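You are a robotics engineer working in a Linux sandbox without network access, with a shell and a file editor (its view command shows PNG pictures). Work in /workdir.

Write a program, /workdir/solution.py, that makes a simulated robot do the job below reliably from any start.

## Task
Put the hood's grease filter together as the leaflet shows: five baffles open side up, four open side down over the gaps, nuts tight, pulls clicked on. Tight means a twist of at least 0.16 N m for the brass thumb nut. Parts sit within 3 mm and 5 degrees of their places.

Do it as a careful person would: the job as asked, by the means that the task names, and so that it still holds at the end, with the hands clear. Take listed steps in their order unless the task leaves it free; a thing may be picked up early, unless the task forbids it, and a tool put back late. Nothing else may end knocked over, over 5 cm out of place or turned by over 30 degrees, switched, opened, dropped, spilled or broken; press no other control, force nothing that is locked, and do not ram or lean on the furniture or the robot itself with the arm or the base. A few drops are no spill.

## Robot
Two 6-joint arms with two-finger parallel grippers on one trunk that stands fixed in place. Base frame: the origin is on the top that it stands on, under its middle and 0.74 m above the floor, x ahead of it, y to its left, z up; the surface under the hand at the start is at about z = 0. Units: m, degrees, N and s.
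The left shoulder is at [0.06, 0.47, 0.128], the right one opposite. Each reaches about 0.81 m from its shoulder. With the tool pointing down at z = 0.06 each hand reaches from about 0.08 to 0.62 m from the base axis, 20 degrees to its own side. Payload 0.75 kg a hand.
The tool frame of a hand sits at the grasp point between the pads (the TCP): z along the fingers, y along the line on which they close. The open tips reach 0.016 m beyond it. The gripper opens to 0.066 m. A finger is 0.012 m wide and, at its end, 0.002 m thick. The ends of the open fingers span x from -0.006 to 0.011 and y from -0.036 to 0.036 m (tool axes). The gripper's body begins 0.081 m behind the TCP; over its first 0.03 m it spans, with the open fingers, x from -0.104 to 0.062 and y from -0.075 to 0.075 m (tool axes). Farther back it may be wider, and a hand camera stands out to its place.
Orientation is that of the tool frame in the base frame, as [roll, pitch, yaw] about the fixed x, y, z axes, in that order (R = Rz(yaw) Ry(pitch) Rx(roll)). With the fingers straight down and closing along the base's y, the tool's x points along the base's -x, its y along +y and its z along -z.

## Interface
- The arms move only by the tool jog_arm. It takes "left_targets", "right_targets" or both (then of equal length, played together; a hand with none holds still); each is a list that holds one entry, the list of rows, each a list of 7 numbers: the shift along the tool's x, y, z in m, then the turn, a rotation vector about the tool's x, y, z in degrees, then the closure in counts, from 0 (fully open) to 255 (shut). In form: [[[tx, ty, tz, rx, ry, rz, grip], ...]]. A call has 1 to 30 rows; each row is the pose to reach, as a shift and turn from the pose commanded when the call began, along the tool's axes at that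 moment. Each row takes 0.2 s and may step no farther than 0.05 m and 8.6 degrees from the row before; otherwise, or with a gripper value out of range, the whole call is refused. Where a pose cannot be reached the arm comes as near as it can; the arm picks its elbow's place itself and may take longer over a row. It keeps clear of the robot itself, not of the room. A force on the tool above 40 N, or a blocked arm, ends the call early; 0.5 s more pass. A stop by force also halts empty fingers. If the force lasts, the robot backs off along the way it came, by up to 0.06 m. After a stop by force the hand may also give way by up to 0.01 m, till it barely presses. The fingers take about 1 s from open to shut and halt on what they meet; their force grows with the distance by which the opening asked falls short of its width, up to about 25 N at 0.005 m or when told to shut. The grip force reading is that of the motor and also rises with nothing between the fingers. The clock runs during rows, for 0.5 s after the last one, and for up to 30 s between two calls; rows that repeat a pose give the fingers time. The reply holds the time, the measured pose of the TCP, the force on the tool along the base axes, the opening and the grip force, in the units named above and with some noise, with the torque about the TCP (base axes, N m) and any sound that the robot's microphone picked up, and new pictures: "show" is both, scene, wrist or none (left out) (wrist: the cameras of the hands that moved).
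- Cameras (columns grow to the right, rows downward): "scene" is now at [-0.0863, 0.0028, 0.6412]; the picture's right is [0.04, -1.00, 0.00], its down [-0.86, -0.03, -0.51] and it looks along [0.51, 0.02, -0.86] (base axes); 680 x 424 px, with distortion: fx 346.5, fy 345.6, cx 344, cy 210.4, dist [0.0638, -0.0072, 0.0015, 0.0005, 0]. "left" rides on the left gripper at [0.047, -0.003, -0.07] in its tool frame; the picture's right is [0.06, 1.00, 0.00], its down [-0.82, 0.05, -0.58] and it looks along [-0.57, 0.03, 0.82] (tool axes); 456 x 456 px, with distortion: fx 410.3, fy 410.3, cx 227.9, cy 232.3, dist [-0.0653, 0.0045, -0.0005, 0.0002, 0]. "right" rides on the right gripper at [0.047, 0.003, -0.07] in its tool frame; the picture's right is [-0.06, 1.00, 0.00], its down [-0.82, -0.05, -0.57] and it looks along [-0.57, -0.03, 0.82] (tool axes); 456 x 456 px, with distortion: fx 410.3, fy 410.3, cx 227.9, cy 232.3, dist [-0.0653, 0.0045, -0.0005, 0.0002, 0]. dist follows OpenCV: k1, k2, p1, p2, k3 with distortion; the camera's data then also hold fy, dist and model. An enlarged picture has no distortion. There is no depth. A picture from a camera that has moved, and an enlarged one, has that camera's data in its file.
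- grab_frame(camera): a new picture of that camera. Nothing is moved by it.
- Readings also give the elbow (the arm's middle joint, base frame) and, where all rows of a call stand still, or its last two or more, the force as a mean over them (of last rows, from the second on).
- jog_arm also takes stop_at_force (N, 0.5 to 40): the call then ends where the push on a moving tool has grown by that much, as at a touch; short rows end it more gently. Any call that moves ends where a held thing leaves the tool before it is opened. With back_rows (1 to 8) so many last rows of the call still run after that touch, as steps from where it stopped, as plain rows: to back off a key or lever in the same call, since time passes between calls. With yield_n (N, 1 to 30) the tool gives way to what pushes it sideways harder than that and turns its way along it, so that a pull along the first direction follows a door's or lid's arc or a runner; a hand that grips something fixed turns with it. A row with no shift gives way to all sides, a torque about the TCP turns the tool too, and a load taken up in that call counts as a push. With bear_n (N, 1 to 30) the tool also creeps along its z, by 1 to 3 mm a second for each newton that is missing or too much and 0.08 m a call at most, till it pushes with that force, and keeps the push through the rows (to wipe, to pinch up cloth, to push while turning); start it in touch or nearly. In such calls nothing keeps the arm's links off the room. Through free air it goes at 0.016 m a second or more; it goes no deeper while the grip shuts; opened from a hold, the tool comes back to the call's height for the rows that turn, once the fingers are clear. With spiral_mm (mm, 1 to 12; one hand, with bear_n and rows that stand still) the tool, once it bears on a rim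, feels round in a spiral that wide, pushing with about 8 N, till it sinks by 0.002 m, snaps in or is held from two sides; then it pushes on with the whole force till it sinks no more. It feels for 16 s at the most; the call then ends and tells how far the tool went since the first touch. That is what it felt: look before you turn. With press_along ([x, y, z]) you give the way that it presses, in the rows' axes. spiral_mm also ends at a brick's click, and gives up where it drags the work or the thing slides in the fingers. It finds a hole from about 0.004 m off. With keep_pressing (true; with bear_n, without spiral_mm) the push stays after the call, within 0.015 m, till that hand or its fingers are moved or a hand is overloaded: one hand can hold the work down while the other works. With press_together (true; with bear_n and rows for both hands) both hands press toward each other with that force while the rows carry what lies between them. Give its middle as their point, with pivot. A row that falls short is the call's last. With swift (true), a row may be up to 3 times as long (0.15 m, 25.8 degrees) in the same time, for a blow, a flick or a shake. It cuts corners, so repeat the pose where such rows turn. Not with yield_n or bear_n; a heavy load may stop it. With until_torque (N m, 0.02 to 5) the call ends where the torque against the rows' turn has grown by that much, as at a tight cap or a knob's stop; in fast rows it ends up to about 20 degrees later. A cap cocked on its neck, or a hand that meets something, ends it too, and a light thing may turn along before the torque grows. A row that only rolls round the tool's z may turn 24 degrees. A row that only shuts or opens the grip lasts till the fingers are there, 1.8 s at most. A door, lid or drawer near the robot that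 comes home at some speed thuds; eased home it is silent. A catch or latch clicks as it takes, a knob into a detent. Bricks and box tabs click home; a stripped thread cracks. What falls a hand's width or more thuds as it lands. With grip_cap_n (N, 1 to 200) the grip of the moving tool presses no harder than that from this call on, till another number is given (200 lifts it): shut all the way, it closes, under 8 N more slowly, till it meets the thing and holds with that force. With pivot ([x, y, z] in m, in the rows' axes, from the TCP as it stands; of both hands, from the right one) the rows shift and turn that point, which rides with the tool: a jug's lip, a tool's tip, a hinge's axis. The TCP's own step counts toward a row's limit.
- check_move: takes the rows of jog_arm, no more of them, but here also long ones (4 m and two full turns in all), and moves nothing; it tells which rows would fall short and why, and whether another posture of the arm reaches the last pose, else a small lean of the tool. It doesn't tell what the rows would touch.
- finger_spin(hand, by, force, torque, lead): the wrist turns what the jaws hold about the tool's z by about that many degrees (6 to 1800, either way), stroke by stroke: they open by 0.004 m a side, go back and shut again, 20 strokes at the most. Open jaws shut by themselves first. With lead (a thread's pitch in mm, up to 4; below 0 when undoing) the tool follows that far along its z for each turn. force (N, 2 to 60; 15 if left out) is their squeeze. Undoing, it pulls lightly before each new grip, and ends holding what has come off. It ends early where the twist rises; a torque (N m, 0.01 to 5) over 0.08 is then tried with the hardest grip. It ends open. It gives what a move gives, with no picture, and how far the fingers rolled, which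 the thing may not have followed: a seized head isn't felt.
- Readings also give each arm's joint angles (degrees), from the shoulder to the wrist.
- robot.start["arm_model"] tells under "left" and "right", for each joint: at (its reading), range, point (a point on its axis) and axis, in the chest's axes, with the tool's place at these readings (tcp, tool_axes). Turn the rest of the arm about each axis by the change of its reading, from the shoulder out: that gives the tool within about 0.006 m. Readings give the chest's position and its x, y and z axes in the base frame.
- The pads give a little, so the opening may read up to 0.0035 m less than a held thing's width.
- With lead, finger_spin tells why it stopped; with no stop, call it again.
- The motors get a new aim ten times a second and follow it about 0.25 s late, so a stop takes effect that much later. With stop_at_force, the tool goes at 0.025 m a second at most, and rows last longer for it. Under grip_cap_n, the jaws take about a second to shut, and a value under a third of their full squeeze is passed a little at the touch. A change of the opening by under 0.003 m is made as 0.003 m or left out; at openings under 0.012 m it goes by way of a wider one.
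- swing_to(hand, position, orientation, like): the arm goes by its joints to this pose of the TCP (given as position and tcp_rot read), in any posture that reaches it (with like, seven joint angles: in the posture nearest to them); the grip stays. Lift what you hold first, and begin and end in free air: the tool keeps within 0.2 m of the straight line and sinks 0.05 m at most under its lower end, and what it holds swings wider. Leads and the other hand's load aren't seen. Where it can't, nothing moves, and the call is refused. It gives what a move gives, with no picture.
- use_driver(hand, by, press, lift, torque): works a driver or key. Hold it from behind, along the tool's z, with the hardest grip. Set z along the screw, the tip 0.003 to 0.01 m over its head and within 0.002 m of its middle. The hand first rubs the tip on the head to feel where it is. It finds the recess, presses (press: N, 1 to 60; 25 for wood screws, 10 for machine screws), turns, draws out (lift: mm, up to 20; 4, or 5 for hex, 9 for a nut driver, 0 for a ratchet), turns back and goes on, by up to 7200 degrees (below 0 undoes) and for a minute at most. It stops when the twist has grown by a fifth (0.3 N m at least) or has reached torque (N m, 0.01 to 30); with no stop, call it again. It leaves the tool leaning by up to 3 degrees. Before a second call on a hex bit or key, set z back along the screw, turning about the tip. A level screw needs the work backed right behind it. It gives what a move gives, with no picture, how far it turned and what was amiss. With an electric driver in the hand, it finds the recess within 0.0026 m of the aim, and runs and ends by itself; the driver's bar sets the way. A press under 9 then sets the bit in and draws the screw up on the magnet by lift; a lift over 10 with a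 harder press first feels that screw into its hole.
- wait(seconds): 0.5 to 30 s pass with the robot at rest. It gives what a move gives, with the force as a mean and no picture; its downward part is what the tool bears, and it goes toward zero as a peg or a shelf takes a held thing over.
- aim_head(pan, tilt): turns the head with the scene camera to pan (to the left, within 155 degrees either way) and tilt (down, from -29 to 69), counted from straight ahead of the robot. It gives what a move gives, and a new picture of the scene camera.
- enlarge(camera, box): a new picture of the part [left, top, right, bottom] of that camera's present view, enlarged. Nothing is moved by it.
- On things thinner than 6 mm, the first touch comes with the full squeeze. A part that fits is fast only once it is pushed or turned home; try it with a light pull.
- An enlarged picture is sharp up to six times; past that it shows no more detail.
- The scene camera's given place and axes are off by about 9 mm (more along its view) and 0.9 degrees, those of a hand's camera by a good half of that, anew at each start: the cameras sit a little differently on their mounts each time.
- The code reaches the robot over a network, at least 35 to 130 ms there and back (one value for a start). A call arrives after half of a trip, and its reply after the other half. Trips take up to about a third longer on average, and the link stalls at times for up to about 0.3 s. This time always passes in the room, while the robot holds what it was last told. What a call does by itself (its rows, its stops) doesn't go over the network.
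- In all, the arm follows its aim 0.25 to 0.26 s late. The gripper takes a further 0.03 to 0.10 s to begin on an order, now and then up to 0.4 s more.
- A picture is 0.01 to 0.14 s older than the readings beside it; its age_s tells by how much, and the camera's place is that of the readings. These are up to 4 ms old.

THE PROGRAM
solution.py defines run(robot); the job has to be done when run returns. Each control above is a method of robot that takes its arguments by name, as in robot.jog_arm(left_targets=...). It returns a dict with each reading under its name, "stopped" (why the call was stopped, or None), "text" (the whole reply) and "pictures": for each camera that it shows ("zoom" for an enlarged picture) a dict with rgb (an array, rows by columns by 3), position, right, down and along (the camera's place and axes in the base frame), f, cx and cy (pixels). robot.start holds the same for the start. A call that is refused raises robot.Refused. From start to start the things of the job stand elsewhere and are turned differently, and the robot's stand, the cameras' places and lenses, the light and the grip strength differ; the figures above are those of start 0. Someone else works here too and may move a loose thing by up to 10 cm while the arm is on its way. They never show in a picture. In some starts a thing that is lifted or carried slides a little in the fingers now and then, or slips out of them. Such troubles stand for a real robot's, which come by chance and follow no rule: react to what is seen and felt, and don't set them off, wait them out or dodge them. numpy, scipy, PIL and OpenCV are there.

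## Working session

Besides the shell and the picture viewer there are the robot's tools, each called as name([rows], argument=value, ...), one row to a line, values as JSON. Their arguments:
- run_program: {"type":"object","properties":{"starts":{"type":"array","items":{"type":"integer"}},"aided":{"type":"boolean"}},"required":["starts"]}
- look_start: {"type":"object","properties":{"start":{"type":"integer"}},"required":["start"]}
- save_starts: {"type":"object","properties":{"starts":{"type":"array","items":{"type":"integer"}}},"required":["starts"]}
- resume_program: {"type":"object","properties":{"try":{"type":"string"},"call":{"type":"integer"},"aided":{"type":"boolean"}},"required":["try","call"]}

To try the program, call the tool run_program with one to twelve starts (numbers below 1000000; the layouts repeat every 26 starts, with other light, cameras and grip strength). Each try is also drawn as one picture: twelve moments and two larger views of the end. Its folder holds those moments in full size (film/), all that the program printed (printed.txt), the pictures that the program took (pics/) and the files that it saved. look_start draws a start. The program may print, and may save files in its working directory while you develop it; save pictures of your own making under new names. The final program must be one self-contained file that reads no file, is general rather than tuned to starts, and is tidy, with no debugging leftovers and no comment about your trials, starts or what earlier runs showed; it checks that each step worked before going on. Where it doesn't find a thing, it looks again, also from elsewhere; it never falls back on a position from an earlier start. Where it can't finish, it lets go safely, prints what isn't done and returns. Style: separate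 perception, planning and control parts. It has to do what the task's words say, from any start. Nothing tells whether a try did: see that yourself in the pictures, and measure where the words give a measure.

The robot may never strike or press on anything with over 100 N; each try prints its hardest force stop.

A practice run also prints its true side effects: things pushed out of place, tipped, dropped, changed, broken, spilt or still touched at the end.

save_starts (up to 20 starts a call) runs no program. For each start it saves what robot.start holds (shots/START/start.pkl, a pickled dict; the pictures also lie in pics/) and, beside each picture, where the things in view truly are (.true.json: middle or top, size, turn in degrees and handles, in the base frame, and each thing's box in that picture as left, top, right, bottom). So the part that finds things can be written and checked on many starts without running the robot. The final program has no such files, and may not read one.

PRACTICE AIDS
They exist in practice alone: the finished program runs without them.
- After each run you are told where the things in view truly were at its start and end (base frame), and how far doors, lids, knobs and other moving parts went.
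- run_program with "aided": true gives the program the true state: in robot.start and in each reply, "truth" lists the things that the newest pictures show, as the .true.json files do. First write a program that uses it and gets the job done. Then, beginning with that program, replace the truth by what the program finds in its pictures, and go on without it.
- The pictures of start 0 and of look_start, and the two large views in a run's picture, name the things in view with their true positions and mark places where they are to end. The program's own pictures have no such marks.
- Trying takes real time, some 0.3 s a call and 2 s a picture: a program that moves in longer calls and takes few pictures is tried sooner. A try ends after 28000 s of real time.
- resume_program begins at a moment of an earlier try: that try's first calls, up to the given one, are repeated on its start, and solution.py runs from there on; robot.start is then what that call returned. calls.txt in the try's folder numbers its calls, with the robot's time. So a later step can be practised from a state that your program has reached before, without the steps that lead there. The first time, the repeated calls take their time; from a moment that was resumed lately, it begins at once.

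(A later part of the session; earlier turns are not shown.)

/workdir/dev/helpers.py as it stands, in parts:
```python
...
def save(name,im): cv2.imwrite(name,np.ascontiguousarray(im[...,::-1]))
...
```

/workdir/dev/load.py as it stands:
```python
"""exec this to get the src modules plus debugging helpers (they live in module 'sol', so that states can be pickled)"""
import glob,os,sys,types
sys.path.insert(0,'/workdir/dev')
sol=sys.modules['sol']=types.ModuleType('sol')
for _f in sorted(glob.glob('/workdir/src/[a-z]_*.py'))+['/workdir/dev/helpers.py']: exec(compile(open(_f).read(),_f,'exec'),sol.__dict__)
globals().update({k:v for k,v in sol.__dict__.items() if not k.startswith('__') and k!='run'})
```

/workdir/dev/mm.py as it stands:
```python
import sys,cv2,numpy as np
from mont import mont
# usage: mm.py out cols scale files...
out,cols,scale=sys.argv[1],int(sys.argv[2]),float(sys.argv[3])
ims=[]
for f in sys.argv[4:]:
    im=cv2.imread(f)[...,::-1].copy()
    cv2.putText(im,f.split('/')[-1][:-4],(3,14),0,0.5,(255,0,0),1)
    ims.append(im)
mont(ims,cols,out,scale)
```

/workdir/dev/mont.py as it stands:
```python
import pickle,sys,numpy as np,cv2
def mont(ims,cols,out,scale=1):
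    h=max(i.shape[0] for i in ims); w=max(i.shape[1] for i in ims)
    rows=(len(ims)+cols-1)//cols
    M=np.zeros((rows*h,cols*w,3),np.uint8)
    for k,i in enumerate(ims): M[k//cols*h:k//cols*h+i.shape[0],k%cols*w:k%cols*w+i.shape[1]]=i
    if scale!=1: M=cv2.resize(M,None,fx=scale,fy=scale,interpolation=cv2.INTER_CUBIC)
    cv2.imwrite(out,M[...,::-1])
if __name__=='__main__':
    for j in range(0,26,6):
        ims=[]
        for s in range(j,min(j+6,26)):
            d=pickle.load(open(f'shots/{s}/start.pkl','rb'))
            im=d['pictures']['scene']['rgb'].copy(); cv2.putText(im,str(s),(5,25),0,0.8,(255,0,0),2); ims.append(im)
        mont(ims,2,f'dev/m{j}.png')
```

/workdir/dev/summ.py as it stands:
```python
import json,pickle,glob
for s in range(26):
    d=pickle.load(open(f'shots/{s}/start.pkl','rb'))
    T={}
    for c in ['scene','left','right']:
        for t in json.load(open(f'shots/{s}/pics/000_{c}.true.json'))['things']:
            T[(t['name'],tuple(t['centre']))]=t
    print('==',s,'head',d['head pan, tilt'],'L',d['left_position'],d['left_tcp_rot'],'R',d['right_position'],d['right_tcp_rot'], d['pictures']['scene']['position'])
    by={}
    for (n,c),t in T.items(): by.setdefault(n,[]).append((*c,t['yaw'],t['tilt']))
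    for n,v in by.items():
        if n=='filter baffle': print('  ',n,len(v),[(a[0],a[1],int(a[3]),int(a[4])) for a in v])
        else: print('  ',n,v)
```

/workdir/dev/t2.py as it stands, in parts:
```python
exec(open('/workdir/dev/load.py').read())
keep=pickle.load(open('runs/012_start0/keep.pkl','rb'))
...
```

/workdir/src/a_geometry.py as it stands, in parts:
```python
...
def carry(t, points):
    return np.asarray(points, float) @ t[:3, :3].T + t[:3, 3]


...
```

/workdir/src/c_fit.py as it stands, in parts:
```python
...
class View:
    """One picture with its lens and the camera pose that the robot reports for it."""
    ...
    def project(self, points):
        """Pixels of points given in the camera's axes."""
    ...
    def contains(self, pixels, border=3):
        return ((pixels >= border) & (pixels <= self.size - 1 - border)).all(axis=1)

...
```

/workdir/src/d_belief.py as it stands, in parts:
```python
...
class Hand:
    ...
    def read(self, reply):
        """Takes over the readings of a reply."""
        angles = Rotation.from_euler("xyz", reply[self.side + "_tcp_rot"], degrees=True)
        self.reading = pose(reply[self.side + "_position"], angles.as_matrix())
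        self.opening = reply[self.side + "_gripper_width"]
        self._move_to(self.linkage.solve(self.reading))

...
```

View /workdir/start0/pics/000_scene.png

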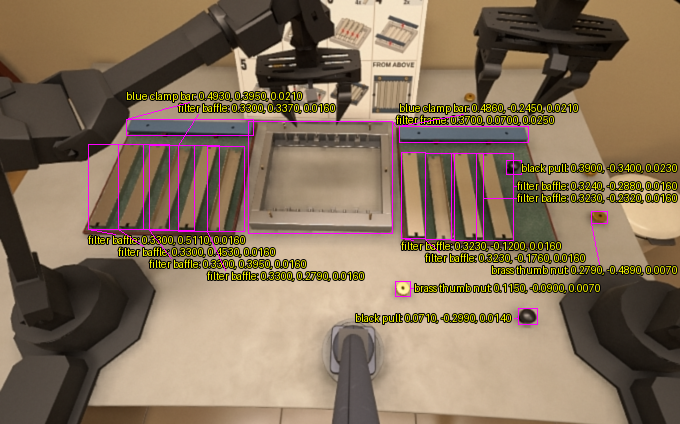

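```bash
cd /workdir; python dev/summ.py | grep -v '^==' | cut -c1-330 | awk '/filter frame/{n++} {print}' | head -140; cat shots/0/pics/000_scene.true.json | head -c 1500
```

```text
   filter frame [(0.37, 0.07, 0.025, -90.0, 0)]
   filter baffle 9 [(0.33, 0.511, 90, 180), (0.33, 0.453, 90, 180), (0.33, 0.395, -90, 0), (0.33, 0.337, 90, 180), (0.33, 0.279, -90, 0), (0.323, -0.12, 90, 180), (0.323, -0.176, -90, 0), (0.323, -0.232, 90, 180), (0.324, -0.288, 90, 180)]
   blue clamp bar [(0.493, 0.395, 0.021, -90.0, 0), (0.486, -0.245, 0.021, -90.0, 0)]
   black pull [(0.39, -0.34, 0.023, 90.0, 0), (0.071, -0.299, 0.014, -29.0, 0)]
   brass thumb nut [(0.279, -0.489, 0.007, -25.0, 0), (0.115, -0.09, 0.007, -2.0, 0)]
   filter frame [(0.37, -0.13, 0.025, -90.0, 0)]
   filter baffle 9 [(0.33, 0.311, 90, 180), (0.33, 0.253, 90, 180), (0.33, 0.195, -90, 0), (0.33, 0.137, 90, 180), (0.33, 0.079, -90, 0), (0.33, -0.329, 90, 180), (0.33, -0.385, -90, 0), (0.33, -0.441, 90, 180), (0.33, -0.497, 90, 180)]
   blue clamp bar [(0.493, 0.195, 0.021, -90.0, 0), (0.493, -0.455, 0.021, -90.0, 0)]
   black pull [(0.396, -0.549, 0.023, 90.0, 0), (0.288, -0.654, 0.014, 52.0, 0)]
   brass thumb nut [(0.209, -0.563, 0.011, 142.0, 56), (0.134, -0.307, 0.007, -162.0, 0)]
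   filter frame [(0.37, 0.07, 0.025, -90.0, 0)]
   filter baffle 9 [(0.33, 0.511, 90, 180), (0.33, 0.453, 90, 180), (0.33, 0.395, -90, 0), (0.33, 0.337, 90, 180), (0.33, 0.279, -90, 0), (0.33, -0.129, 90, 180), (0.092, -0.199, 0, 0), (0.33, -0.241, 90, 180), (0.33, -0.297, 90, 180)]
   blue clamp bar [(0.493, 0.395, 0.021, -90.0, 0), (0.493, -0.255, 0.021, -90.0, 0)]
   black pull [(0.396, -0.349, 0.023, 90.0, 0), (0.293, -0.383, 0.023, -72.0, 0)]
   brass thumb nut [(0.61, -0.249, 0.007, 144.0, 0), (0.225, -0.437, 0.007, 141.0, 0)]
   filter frame [(0.382, 0.069, 0.025, -89.0, 0)]
   filter baffle 9 [(0.33, 0.511, 90, 180), (0.33, 0.453, 90, 180), (0.33, 0.395, -90, 0), (0.33, 0.337, 90, 180), (0.33, 0.279, -90, 0), (0.33, -0.129, 90, 180), (0.33, -0.185, -90, 0), (0.33, -0.241, 90, 180), (0.33, -0.297, 90, 180)]
   blue clamp bar [(0.493, 0.395, 0.021, -90.0, 0), (0.493, -0.255, 0.021, -90.0, 0)]
   black pull [(0.396, -0.349, 0.023, 90.0, 0), (0.561, -0.337, 0.014, -159.0, 0)]
   brass thumb nut [(0.225, -0.396, 0.016, 157.0, 0), (0.41, -0.459, 0.007, 110.0, 0)]
   filter frame [(0.33, -0.037, 0.025, -88.0, 0)]
   filter baffle 9 [(0.28, 0.411, 90, 180), (0.28, 0.353, 90, 180), (0.28, 0.295, -90, 0), (0.28, 0.237, 90, 180), (0.28, 0.179, -90, 0), (0.28, -0.229, 90, 180), (0.28, -0.285, -90, 0), (0.28, -0.341, 90, 180), (0.28, -0.397, 90, 180)]
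   blue clamp bar [(0.443, 0.295, 0.021, -90.0, 0), (0.443, -0.355, 0.021, -90.0, 0)]
   black pull [(0.346, -0.449, 0.023, 90.0, 0), (0.518, -0.315, 0.014, 8.0, 0)]
   brass thumb nut [(0.24, -0.57, 0.007, -103.0, 0), (0.383, -0.6, 0.007, 169.0, 0)]
   filter frame [(0.378, 0.078, 0.025, -93.0, 0)]
   filter baffle 9 [(0.33, 0.511, 90, 180), (0.33, 0.453, 90, 180), (0.33, 0.395, -90, 0), (0.33, 0.337, 90, 180), (0.33, 0.279, -90, 0), (0.33, -0.129, 90, 180), (0.33, -0.185, -90, 0), (0.33, -0.241, 90, 180), (0.33, -0.297, 90, 180)]
   blue clamp bar [(0.493, 0.395, 0.021, -90.0, 0), (0.493, -0.255, 0.021, -90.0, 0)]
   black pull [(0.396, -0.349, 0.023, 90.0, 0), (0.434, -0.502, 0.014, -106.0, 0)]
   brass thumb nut [(0.172, -0.076, 0.007, 177.0, 0), (0.169, -0.34, 0.007, -90.0, 0)]
   filter frame [(0.37, 0.07, 0.025, -90.0, 0)]
   filter baffle 9 [(0.33, 0.511, 90, 180), (0.33, 0.453, 90, 180), (0.33, 0.395, -90, 0), (0.33, 0.337, 90, 180), (0.33, 0.279, -90, 0), (0.33, -0.129, 90, 180), (0.33, -0.185, -90, 0), (0.33, -0.241, 90, 180), (0.33, -0.297, 90, 180)]
   blue clamp bar [(0.493, 0.395, 0.021, -90.0, 0), (0.493, -0.255, 0.021, -90.0, 0)]
   black pull [(0.396, -0.349, 0.023, 90.0, 0), (0.064, -0.308, 0.014, 31.0, 0)]
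   brass thumb nut [(0.4, -0.487, 0.007, -45.0, 0), (0.579, -0.403, 0.007, 178.0, 0)]
   filter frame [(0.37, 0.02, 0.025, -90.0, 0)]
   filter baffle 9 [(0.33, 0.461, 90, 180), (0.33, 0.403, 90, 180), (0.33, 0.345, -90, 0), (0.33, 0.287, 90, 180), (0.33, 0.229, -90, 0), (0.33, -0.179, 90, 180), (0.33, -0.235, -90, 0), (0.33, -0.291, 90, 180), (0.33, -0.347, 90, 180)]
   blue clamp bar [(0.493, 0.345, 0.021, -90.0, 0), (0.493, -0.305, 0.021, -90.0, 0)]
   black pull [(0.396, -0.399, 0.023, 90.0, 0), (0.504, -0.501, 0.014, -176.0, 0)]
   brass thumb nut [(0.342, -0.452, 0.016, -50.0, 0), (0.31, -0.532, 0.007, -86.0, 0)]
   filter frame [(0.379, 0.064, 0.025, -90.0, 0)]
   filter baffle 9 [(0.33, 0.511, 90, 180), (0.33, 0.453, 90, 180), (0.33, 0.395, -90, 0), (0.33, 0.337, 90, 180), (0.33, 0.279, -90, 0), (0.33, -0.129, 90, 180), (0.129, -0.193, 159, 0), (0.33, -0.241, 90, 180), (0.33, -0.297, 90, 180)]
   blue clamp bar [(0.493, 0.395, 0.021, -90.0, 0), (0.493, -0.255, 0.021, -90.0, 0)]
   black pull [(0.396, -0.349, 0.023, 90.0, 0), (0.363, -0.463, 0.014, -69.0, 0)]
   brass thumb nut [(0.258, -0.477, 0.007, -21.0, 0), (0.506, -0.464, 0.007, 153.0, 0)]
   filter frame [(0.37, -0.13, 0.025, -90.0, 0)]
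   filter baffle 9 [(0.33, 0.311, 90, 180), (0.33, 0.253, 90, 180), (0.388, 0.438, -74, 0), (0.33, 0.137, 90, 180), (0.33, 0.079, -90, 0), (0.33, -0.329, 90, 180), (0.33, -0.385, -90, 0), (0.33, -0.441, 90, 180), (0.33, -0.497, 90, 180)]
   blue clamp bar [(0.493, 0.195, 0.021, -90.0, 0), (0.493, -0.455, 0.021, -90.0, 0)]
   black pull [(0.396, -0.549, 0.023, 90.0, 0), (0.583, -0.656, 0.014, 51.0, 0)]
   brass thumb nut [(0.068, -0.316, 0.007, -50.0, 0), (0.393, -0.651, 0.007, -87.0, 0)]
   filter frame [(0.37, 0.07, 0.025, -90.0, 0)]
   filter baffle 9 [(0.33, 0.511, 90, 180), (0.33, 0.453, 90, 180), (0.33, 0.395, -90, 0), (0.33, 0.337, 90, 180), (0.33, 0.279, -90, 0), (0.33, -0.129, 90, 180), (0.161, -0.218, 179, 0), (0.33, -0.241, 90, 180), (0.33, -0.297, 90, 180)]
   blue clamp bar [(0.493, 0.395, 0.021, -90.0, 0), (0.493, -0.255, 0.021, -90.0, 0)]
   black pull [(0.396, -0.349, 0.023, 90.0, 0), (0.195, -0.351, 0.012, 90.0, 90)]
   brass thumb nut [(0.437, -0.511, 0.007, -163.0, 0), (0.297, -0.436, 0.007, -47.0, 0)]
   filter frame [(0.37, 0.07, 0.025, -90.0, 0)]
   filter baffle 9 [(0.33, 0.511, 90, 180), (0.33, 0.453, 90, 180), (0.33, 0.395, -90, 0), (0.33, 0.337, 90, 180), (0.33, 0.279, -90, 0), (0.33, -0.129, 90, 180), (0.29, -0.178, 92, 0), (0.33, -0.241, 90, 180), (0.33, -0.297, 90, 180)]
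   blue clamp bar [(0.493, 0.395, 0.021, -90.0, 0), (0.493, -0.255, 0.021, -90.0, 0)]
   black pull [(0.396, -0.349, 0.023, 90.0, 0), (0.377, -0.452, 0.014, -122.0, 0)]
   brass thumb nut [(0.626, -0.342, 0.007, 49.0, 0), (0.166, -0.347, 0.007, -5.0, 0)]
   filter frame [(0.37, 0.07, 0.025, -90.0, 0)]
   filter baffle 9 [(0.33, 0.511, 90, 180), (0.33, 0.453, 90, 180), (0.33, 0.395, -90, 0), (0.33, 0.337, 90, 180), (0.33, 0.279, -90, 0), (0.33, -0.129, 90, 180), (0.33, -0.185, -90, 0), (0.33, -0.241, 90, 180), (0.33, -0.297, 90, 180)]
   blue clamp bar [(0.493, 0.395, 0.021, -90.0, 0), (0.493, -0.255, 0.021, -90.0, 0)]
   black pull [(0.396, -0.349, 0.023, 90.0, 0), (0.266, -0.469, 0.014, -161.0, 180)]
   brass thumb nut [(0.306, -0.511, 0.007, -143.0, 0), (0.156, -0.368, 0.007, -98.0, 0)]
   filter frame [(0.373, -0.018, 0.025, -91.0, 0)]
   filter baffle 9 [(0.33, 0.411, 90, 180), (0.33, 0.353, 90, 180), (0.33, 0.295, -90, 0), (0.33, 0.237, 90, 180), (0.33, 0.179, -90, 0), (0.33, -0.229, 90, 180), (0.33, -0.285, -90, 0), (0.33, -0.341, 90, 180), (0.33, -0.397, 90, 180)]
   blue clamp bar [(0.493, 0.295, 0.021, -90.0, 0), (0.493, -0.355, 0.021, -90.0, 0)]
   black pull [(0.396, -0.449, 0.023, 90.0, 0), (0.393, -0.49, 0.023, -87.0, 0)]
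   brass thumb nut [(0.201, -0.544, 0.007, -176.0, 0), (0.064, -0.292, 0.007, -1.0, 0)]
   filter frame [(0.37, 0.07, 0.025, -90.0, 0)]
   filter baffle 9 [(0.33, 0.511, 90, 180), (0.33, 0.453, 90, 180), (0.33, 0.395, -90, 0), (0.33, 0.337, 90, 180), (0.33, 0.279, -90, 0), (0.33, -0.129, 90, 180), (0.33, -0.185, -90, 0), (0.33, -0.241, 90, 180), (0.33, -0.297, 90, 180)]
   blue clamp bar [(0.493, 0.395, 0.021, -90.0, 0), (0.493, -0.255, 0.021, -90.0, 0)]
   black pull [(0.396, -0.349, 0.023, 90.0, 0), (0.481, -0.479, 0.014, 27.0, 0)]
   brass thumb nut [(0.378, -0.478, 0.007, -102.0, 0), (0.209, -0.402, 0.011, 149.0, 55)]
   filter frame [(0.37, 0.07, 0.025, -90.0, 0)]
   filter baffle 9 [(0.33, 0.511, 90, 180), (0.33, 0.453, 90, 180), (0.33, 0.395, -90, 0), (0.33, 0.337, 90, 180), (0.33, 0.279, -90, 0), (0.33, -0.129, 90, 180), (0.33, -0.185, -90, 0), (0.33, -0.241, 90, 180), (0.33, -0.297, 90, 180)]
   blue clamp bar [(0.493, 0.395, 0.021, -90.0, 0), (0.493, -0.255, 0.021, -90.0, 0)]
   black pull [(0.396, -0.349, 0.023, 90.0, 0), (0.174, -0.419, 0.014, -137.0, 0)]
   brass thumb nut [(0.324, -0.476, 0.007, -154.0, 0), (0.588, -0.377, 0.007, -35.0, 0)]
   filter frame [(0.37, 0.07, 0.025, -90.0, 0)]
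   filter baffle 9 [(0.33, 0.511, 90, 180), (0.33, 0.453, 90, 180), (0.33, 0.395, -90, 0), (0.33, 0.337, 90, 180), (0.33, 0.279, -90, 0), (0.33, -0.129, 90, 180), (0.33, -0.185, -90, 0), (0.33, -0.241, 90, 180), (0.33, -0.297, 90, 180)]
   blue clamp bar [(0.493, 0.395, 0.021, -90.0, 0), (0.493, -0.255, 0.021, -90.0, 0)]
   black pull [(0.396, -0.349, 0.023, 90.0, 0), (0.218, -0.435, 0.014, -166.0, 0)]
   brass thumb nut [(0.429, -0.462, 0.007, 131.0, 0), (0.317, -0.36, 0.016, -175.0, 0)]
   filter frame [(0.37, 0.07, 0.025, -90.0, 0)]
   filter baffle 9 [(0.33, 0.511, 90, 180), (0.33, 0.453, 90, 180), (0.33, 0.395, -90, 0), (0.33, 0.337, 90, 180), (0.33, 0.279, -90, 0), (0.33, -0.129, 90, 180), (0.33, -0.185, -90, 0), (0.33, -0.241, 90, 180), (0.33, -0.297, 90, 180)]
   blue clamp bar [(0.493, 0.395, 0.021, -90.0, 0), (0.493, -0.255, 0.021, -90.0, 0)]
   black pull [(0.396, -0.349, 0.023, 90.0, 0), (0.303, -0.373, 0.023, -90.0, 0)]
   brass thumb nut [(0.101, -0.074, 0.007, -67.0, 0), (0.046, -0.284, 0.007, 121.0, 0)]
   filter frame [(0.377, 0.076, 0.025, -87.0, 0)]
   filter baffle 9 [(0.33, 0.511, 90, 180), (0.33, 0.453, 90, 180), (0.33, 0.395, -90, 0), (0.33, 0.337, 90, 180), (0.33, 0.279, -90, 0), (0.33, -0.129, 90, 180), (0.33, -0.185, -90, 0), (0.33, -0.241, 90, 180), (0.33, -0.297, 90, 180)]
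   blue clamp bar [(0.493, 0.395, 0.021, -90.0, 0), (0.493, -0.255, 0.021, -90.0, 0)]
   black pull [(0.396, -0.349, 0.023, 90.0, 0), (0.318, -0.467, 0.014, -104.0, 0)]
   brass thumb nut [(0.438, -0.452, 0.007, -147.0, 0), (0.331, -0.343, 0.016, -90.0, 0)]
   filter frame [(0.37, 0.07, 0.025, -90.0, 0)]
   filter baffle 9 [(0.33, 0.511, 90, 180), (0.33, 0.453, 90, 180), (0.33, 0.395, -90, 0), (0.33, 0.337, 90, 180), (0.33, 0.279, -90, 0), (0.33, -0.129, 90, 180), (0.33, -0.185, -90, 0), (0.33, -0.241, 90, 180), (0.33, -0.297, 90, 180)]
   blue clamp bar [(0.493, 0.395, 0.021, -90.0, 0), (0.493, -0.255, 0.021, -90.0, 0)]
   black pull [(0.396, -0.349, 0.023, 90.0, 0), (0.453, -0.48, 0.014, 67.0, 0)]
   brass thumb nut [(0.066, -0.156, 0.007, 77.0, 0), (0.662, -0.251, 0.007, 161.0, 0)]
   filter frame [(0.379, 0.072, 0.025, -93.0, 0)]
   filter baffle 9 [(0.33, 0.511, 90, 180), (0.33, 0.453, 90, 180), (0.33, 0.395, -90, 0), (0.33, 0.337, 90, 180), (0.33, 0.279, -90, 0), (0.33, -0.129, 90, 180), (0.095, -0.148, 174, 0), (0.33, -0.241, 90, 180), (0.33, -0.297, 90, 180)]
   blue clamp bar [(0.493, 0.395, 0.021, -90.0, 0), (0.493, -0.255, 0.021, -90.0, 0)]
   black pull [(0.396, -0.349, 0.023, 90.0, 0), (0.063, -0.341, 0.014, 148.0, 0)]
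   brass thumb nut [(0.307, -0.44, 0.007, -106.0, 0), (0.432, -0.51, 0.007, -155.0, 0)]
   filter frame [(0.371, 0.078, 0.025, -90.0, 0)]
   filter baffle 9 [(0.33, 0.511, 90, 180), (0.33, 0.453, 90, 180), (0.33, 0.395, -90, 0), (0.33, 0.337, 90, 180), (0.585, 0.416, -172, 0), (0.325, -0.115, 90, 180), (0.325, -0.171, -90, 0), (0.325, -0.227, 90, 180), (0.325, -0.283, 90, 180)]
   blue clamp bar [(0.493, 0.395, 0.021, -90.0, 0), (0.488, -0.242, 0.021, -90.0, 0)]
   black pull [(0.391, -0.335, 0.023, 90.0, 0), (0.212, -0.434, 0.014, 166.0, 180)]
   brass thumb nut [(0.248, -0.449, 0.007, -87.0, 0), (0.261, -0.508, 0.007, 34.0, 0)]
   filter frame [(0.375, -0.125, 0.025, -89.0, 0)]
   filter baffle 9 [(0.33, 0.311, 90, 180), (0.33, 0.253, 90, 180), (0.607, 0.24, 21, 0), (0.33, 0.137, 90, 180), (0.33, 0.079, -90, 0), (0.33, -0.329, 90, 180), (0.33, -0.385, -90, 0), (0.33, -0.441, 90, 180), (0.33, -0.497, 90, 180)]
   blue clamp bar [(0.493, 0.195, 0.021, -90.0, 0), (0.493, -0.455, 0.021, -90.0, 0)]
   black pull [(0.396, -0.549, 0.023, 90.0, 0), (0.445, -0.665, 0.014, 173.0, 0)]
   brass thumb nut [(0.274, -0.583, 0.016, -170.0, 0), (0.15, -0.613, 0.007, 31.0, 0)]
   filter frame [(0.325, 0.007, 0.025, -89.0, 0)]
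   filter baffle 9 [(0.28, 0.461, 90, 180), (0.28, 0.403, 90, 180), (0.28, 0.345, -90, 0), (0.28, 0.287, 90, 180), (0.28, 0.229, -90, 0), (0.28, -0.179, 90, 180), (0.28, -0.235, -90, 0), (0.28, -0.291, 90, 180), (0.28, -0.347, 90, 180)]
   blue clamp bar [(0.443, 0.345, 0.021, -90.0, 0), (0.443, -0.305, 0.021, -90.0, 0)]
   black pull [(0.346, -0.399, 0.023, 90.0, 0), (0.516, -0.357, 0.014, -55.0, 0)]
   brass thumb nut [(0.357, -0.551, 0.007, -165.0, 0), (0.468, -0.558, 0.007, -97.0, 0)]
   filter frame [(0.37, 0.02, 0.025, -90.0, 0)]
   filter baffle 9 [(0.33, 0.461, 90, 180), (0.33, 0.403, 90, 180), (0.33, 0.345, -90, 0), (0.33, 0.287, 90, 180), (0.33, 0.229, -90, 0), (0.33, -0.179, 90, 180), (0.33, -0.235, -90, 0), (0.33, -0.291, 90, 180), (0.33, -0.347, 90, 180)]
   blue clamp bar [(0.493, 0.345, 0.021, -90.0, 0), (0.493, -0.305, 0.021, -90.0, 0)]
   black pull [(0.396, -0.399, 0.023, 90.0, 0), (0.58, -0.232, 0.014, 164.0, 0)]
   brass thumb nut [(0.182, -0.471, 0.007, 59.0, 0), (0.296, -0.448, 0.016, 7.0, 0)]
   filter frame [(0.386, 0.059, 0.025, -90.0, 0)]
   filter baffle 9 [(0.33, 0.511, 90, 180), (0.33, 0.453, 90, 180), (0.33, 0.395, -90, 0), (0.33, 0.337, 90, 180), (0.33, 0.279, -90, 0), (0.33, -0.129, 90, 180), (0.33, -0.185, -90, 0), (0.33, -0.241, 90, 180), (0.33, -0.297, 90, 180)]
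   blue clamp bar [(0.493, 0.395, 0.021, -90.0, 0), (0.493, -0.255, 0.021, -90.0, 0)]
   black pull [(0.396, -0.349, 0.023, 90.0, 0), (0.598, -0.261, 0.014, -133.0, 0)]
   brass thumb nut [(0.354, -0.465, 0.007, -34.0, 0), (0.101, -0.108, 0.007, 72.0, 0)]
{"time_s": 0.0, "things": [{"name": "filter frame", "centre": [0.37, 0.07, 0.025], "size": [0.288, 0.272, 0.049], "yaw": -90.0, "tilt": 0, "foot_top_z": [0.0, 0.049], "box": [248, 121, 392, 233]}, {"name": "filter baffle", "centre": [0.33, 0.511, 0.016], "size": [0.032, 0.21, 0.014], "yaw": 90.0, "tilt": 180, "foot_top_z": [0.009, 0.023], "box": [88, 144, 143, 229]}, {"name": "filter baffle", "centre": [0.33, 0.453, 0.016], "size": [0.032, 0.21, 0.014], "yaw": 90.0, "tilt": 180, "foot_top_z": [0.009, 0.023], "box": [118, 144, 169, 229]}, {"name": "filter baffle", "centre": [0.33, 0.395, 0.016], "size": [0.032, 0.21, 0.014], "yaw": -90.0, "tilt": 0, "foot_top_z": [0.009, 0.023], "box": [149, 145, 194, 230]}, {"name": "filter baffle", "centre": [0.33, 0.337, 0.016], "size": [0.032, 0.21, 0.014], "yaw": 90.0, "tilt": 180, "foot_top_z": [0.009, 0.023], "box": [178, 145, 219, 231]}, {"name": "filter baffle", "centre": [0.33, 0.279, 0.016], "size": [0.032, 0.21, 0.014], "yaw": -90.0, "tilt": 0, "foot_top_z": [0.009, 0.023], "box": [207, 146, 244, 231]}, {"name": "filter baffle", "centre": [0.323, -0.12, 0.016], "size": [0.032, 0.21, 0.014], "yaw": 90.0, "tilt": 180, "foot_top_z": [0.009, 0.023], "box": [401, 152, 425, 238]}, {"name": "filter baffle", "centre": [0.323, -0.176, 0.016], "size": [0.032, 0.21, 0.014], "yaw": -90.0, "tilt": 0, "foot_top_z": [0.009, 0.023], "box": [425, 153, 454, 239]}, {"name": "filter baffle", "centre": [0.323, -0.232, 0.016], "size": [0.032, 0.21, 0.01
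```

```bash
cd /workdir; python dev/mm.py dev/a.png 3 0.7 runs/022_start28/pics/0*_zoom.png runs/022_start28/pics/009_scene.png; ls pics | head; python -c "
import json;print(json.load(open('runs/022_start28/pics/007_zoom.json')))"
```

```text
{'position': [-0.0987, 0.0678, 0.6636], 'right': [0.742, -0.6704, 0.0], 'down': [-0.4652, -0.5149, -0.72], 'along': [0.4827, 0.5343, -0.694], 'f': 622.7, 'cx': 362.7, 'cy': 73.6, 'age_s': 0.117}
```

View /workdir/dev/a.png

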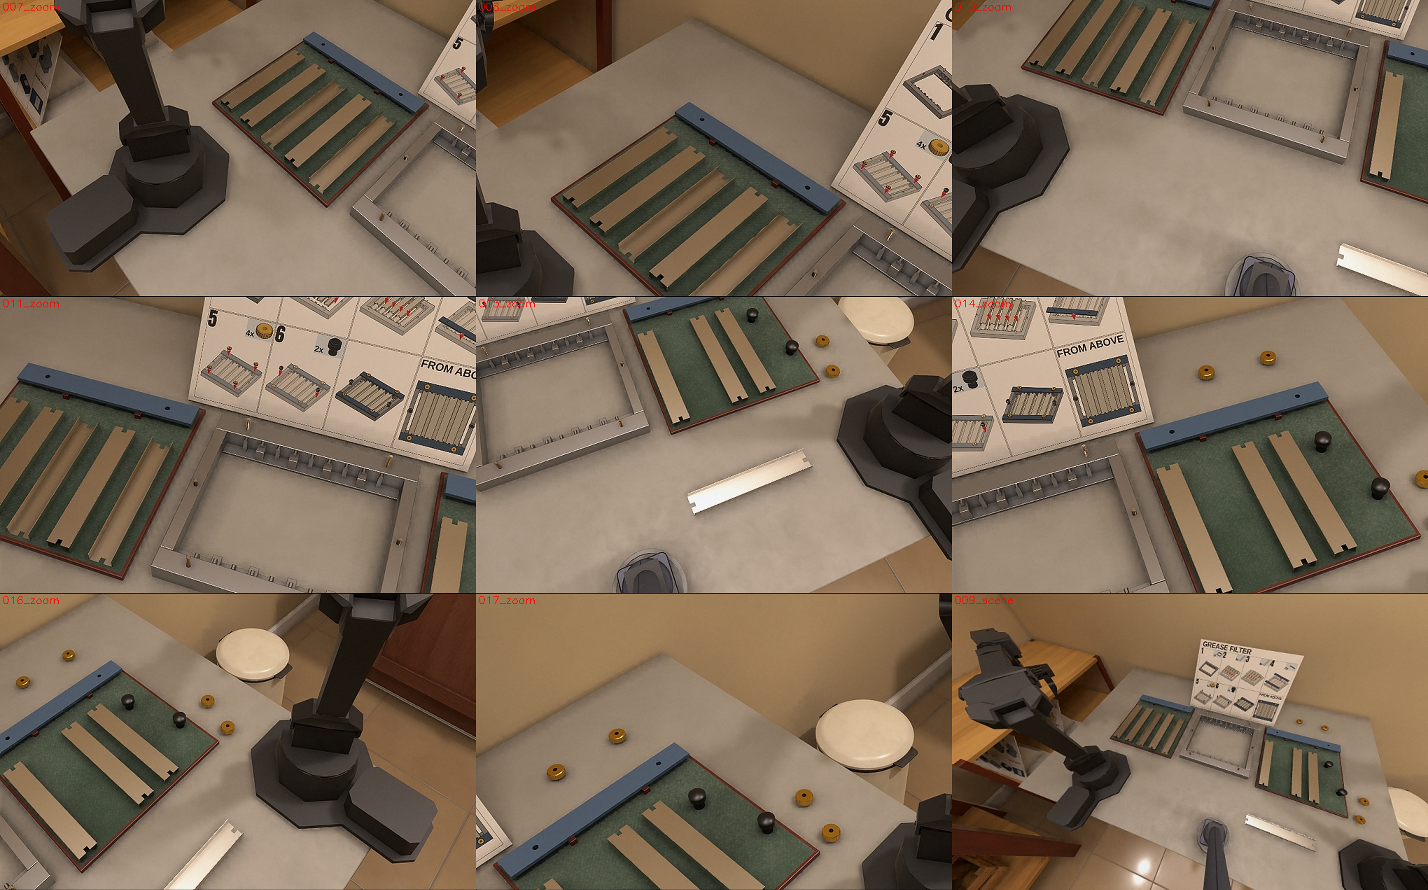

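```bash
cd /workdir; python - <<'E'
import json
seen=set()
for t in json.load(open('shots/0/pics/000_scene.true.json'))['things']:
    if t['name'] not in seen: seen.add(t['name']); print(t)
E
cat dev/t2.py; cat dev/mont.py; cat > dev/t4.py <<'E'
exec(open('/workdir/dev/load.py').read())
import json
def loadview(f):
    d=json.load(open(f[:-4]+'.json')); d['rgb']=cv2.imread(f)[...,::-1]; return View(d)
STEP=1.2*MM
xs,ys=np.arange(.85,-.2,-STEP),np.arange(.85,-.85,-STEP)
P=np.stack([*np.meshgrid(xs,ys,indexing='ij'),np.full((len(xs),len(ys)),float(sys.argv[2]))],2)
out=np.zeros((len(xs),len(ys),3),np.uint8); best=np.zeros(out.shape[:2])
for f in sorted(glob.glob(sys.argv[1]+'/pics/0[01][06-9]_scene.png')+glob.glob(sys.argv[1]+'/pics/*zoom.png'))[1:]:
    v=loadview(f); L=carry(inv(v.reported),P.reshape(-1,3)); px=v.project(L); ok=(v.contains(px)&(L[:,2]>.1)).reshape(len(xs),-1)*v.focal[0]
    im=cv2.remap(v.rgb,px.reshape(len(xs),-1,2).astype(np.float32),None,cv2.INTER_LINEAR); m=ok>best; out[m]=im[m]; best=np.maximum(best,ok)
for x in np.arange(-.1,.85,.1):
    r=int((.85-x)/STEP); out[r,::4]=255; cv2.putText(out,'%.1f'%x,(2,r),0,.4,(255,255,0))
for y in np.arange(-.8,.85,.1):
    c=int((.85-y)/STEP); out[::4,c]=255; cv2.putText(out,'%.1f'%y,(c,12),0,.4,(255,255,0))
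save('dev/a.png',out)
E
python dev/t4.py runs/022_start28 0.005
```

```text
{'name': 'filter frame', 'centre': [0.37, 0.07, 0.025], 'size': [0.288, 0.272, 0.049], 'yaw': -90.0, 'tilt': 0, 'foot_top_z': [0.0, 0.049], 'box': [248, 121, 392, 233]}
{'name': 'filter baffle', 'centre': [0.33, 0.511, 0.016], 'size': [0.032, 0.21, 0.014], 'yaw': 90.0, 'tilt': 180, 'foot_top_z': [0.009, 0.023], 'box': [88, 144, 143, 229]}
{'name': 'blue clamp bar', 'centre': [0.493, 0.395, 0.021], 'size': [0.288, 0.036, 0.006], 'yaw': -90.0, 'tilt': 0, 'foot_top_z': [0.018, 0.024], 'box': [126, 119, 253, 135]}
{'name': 'black pull', 'centre': [0.39, -0.34, 0.023], 'size': [0.024, 0.023, 0.028], 'yaw': 90.0, 'tilt': 0, 'foot_top_z': [0.009, 0.037], 'box': [506, 160, 521, 174]}
{'name': 'brass thumb nut', 'centre': [0.279, -0.489, 0.007], 'size': [0.026, 0.026, 0.013], 'yaw': -25.0, 'tilt': 0, 'foot_top_z': [0.0, 0.013], 'box': [591, 211, 607, 223]}
exec(open('/workdir/dev/load.py').read())
keep=pickle.load(open('runs/012_start0/keep.pkl','rb'))
def nut(g): return Shape([lathe([(g[0],g[1]),(g[0],g[2]),(g[3],6.5)]),lathe([(8,-6.5),(8,g[1])])],holes=[(0,0,6.5,g[4],1)],step=1)
def pull(g): return Shape([lathe([(g[0],g[1]),(g[0],g[2]),(g[3],g[4]),(4,14)]),lathe([(g[5],-14),(g[5],g[6]),(g[7],g[8])]),lathe([(g[7],g[8]),(g[7],g[1])])],step=1)
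ims=[]
from scipy.optimize import minimize
for make,g,K in ((nut,[12.5,-3.5,5.5,11.6,3.2],keep[:3]),(pull,[12,1,10,9,12.5,7.7,-7,5.8,-3],keep[3:])):
    g=np.array(g,float); Vs=[View(dict(p,rgb=cv2.resize(p['rgb'],None,fx=.5,fy=.5,interpolation=cv2.INTER_AREA),f=p['f']/2,cx=p['cx']/2,cy=p['cy']/2)) for p,T in K]; dev=spread((1,1,.4),.1)
    def fits(g):
        S=make(g); return [Fit(v,S,lambda u,T=T:T@nudge(u*dev),lambda u:[]) for v,(p,T) in zip(Vs,K)]
    def score(g):
        tot=0
        for f in fits(g):
            px,n,_=f._linearise(); o,st=f.view.edge_profiles(px,n,1); s=st[:,2]; tot+=(s/(s+.1)).mean()
        return tot
    best=score(g)
    for step in (.8,.4,.2):
        for k in range(len(g)):
            for d in (step,-step):
                while True:
                    h=g.copy(); h[k]+=d; s=score(h)
                    if s>best+1e-3: g,best=h,s
                    else: break
        print(g,best,flush=True)
    F=fits(g); print([(round(f.support,2),mmd(f.unknowns*dev)) for f in F]); ims+=[draw(f,2) for f in F]
mont(ims,3,'dev/a.png')
import pickle,sys,numpy as np,cv2
def mont(ims,cols,out,scale=1):
    h=max(i.shape[0] for i in ims); w=max(i.shape[1] for i in ims)
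    rows=(len(ims)+cols-1)//cols
    M=np.zeros((rows*h,cols*w,3),np.uint8)
    for k,i in enumerate(ims): M[k//cols*h:k//cols*h+i.shape[0],k%cols*w:k%cols*w+i.shape[1]]=i
    if scale!=1: M=cv2.resize(M,None,fx=scale,fy=scale,interpolation=cv2.INTER_CUBIC)
    cv2.imwrite(out,M[...,::-1])
if __name__=='__main__':
    for j in range(0,26,6):
        ims=[]
        for s in range(j,min(j+6,26)):
            d=pickle.load(open(f'shots/{s}/start.pkl','rb'))
            im=d['pictures']['scene']['rgb'].copy(); cv2.putText(im,str(s),(5,25),0,0.8,(255,0,0),2); ims.append(im)
        mont(ims,2,f'dev/m{j}.png')
```

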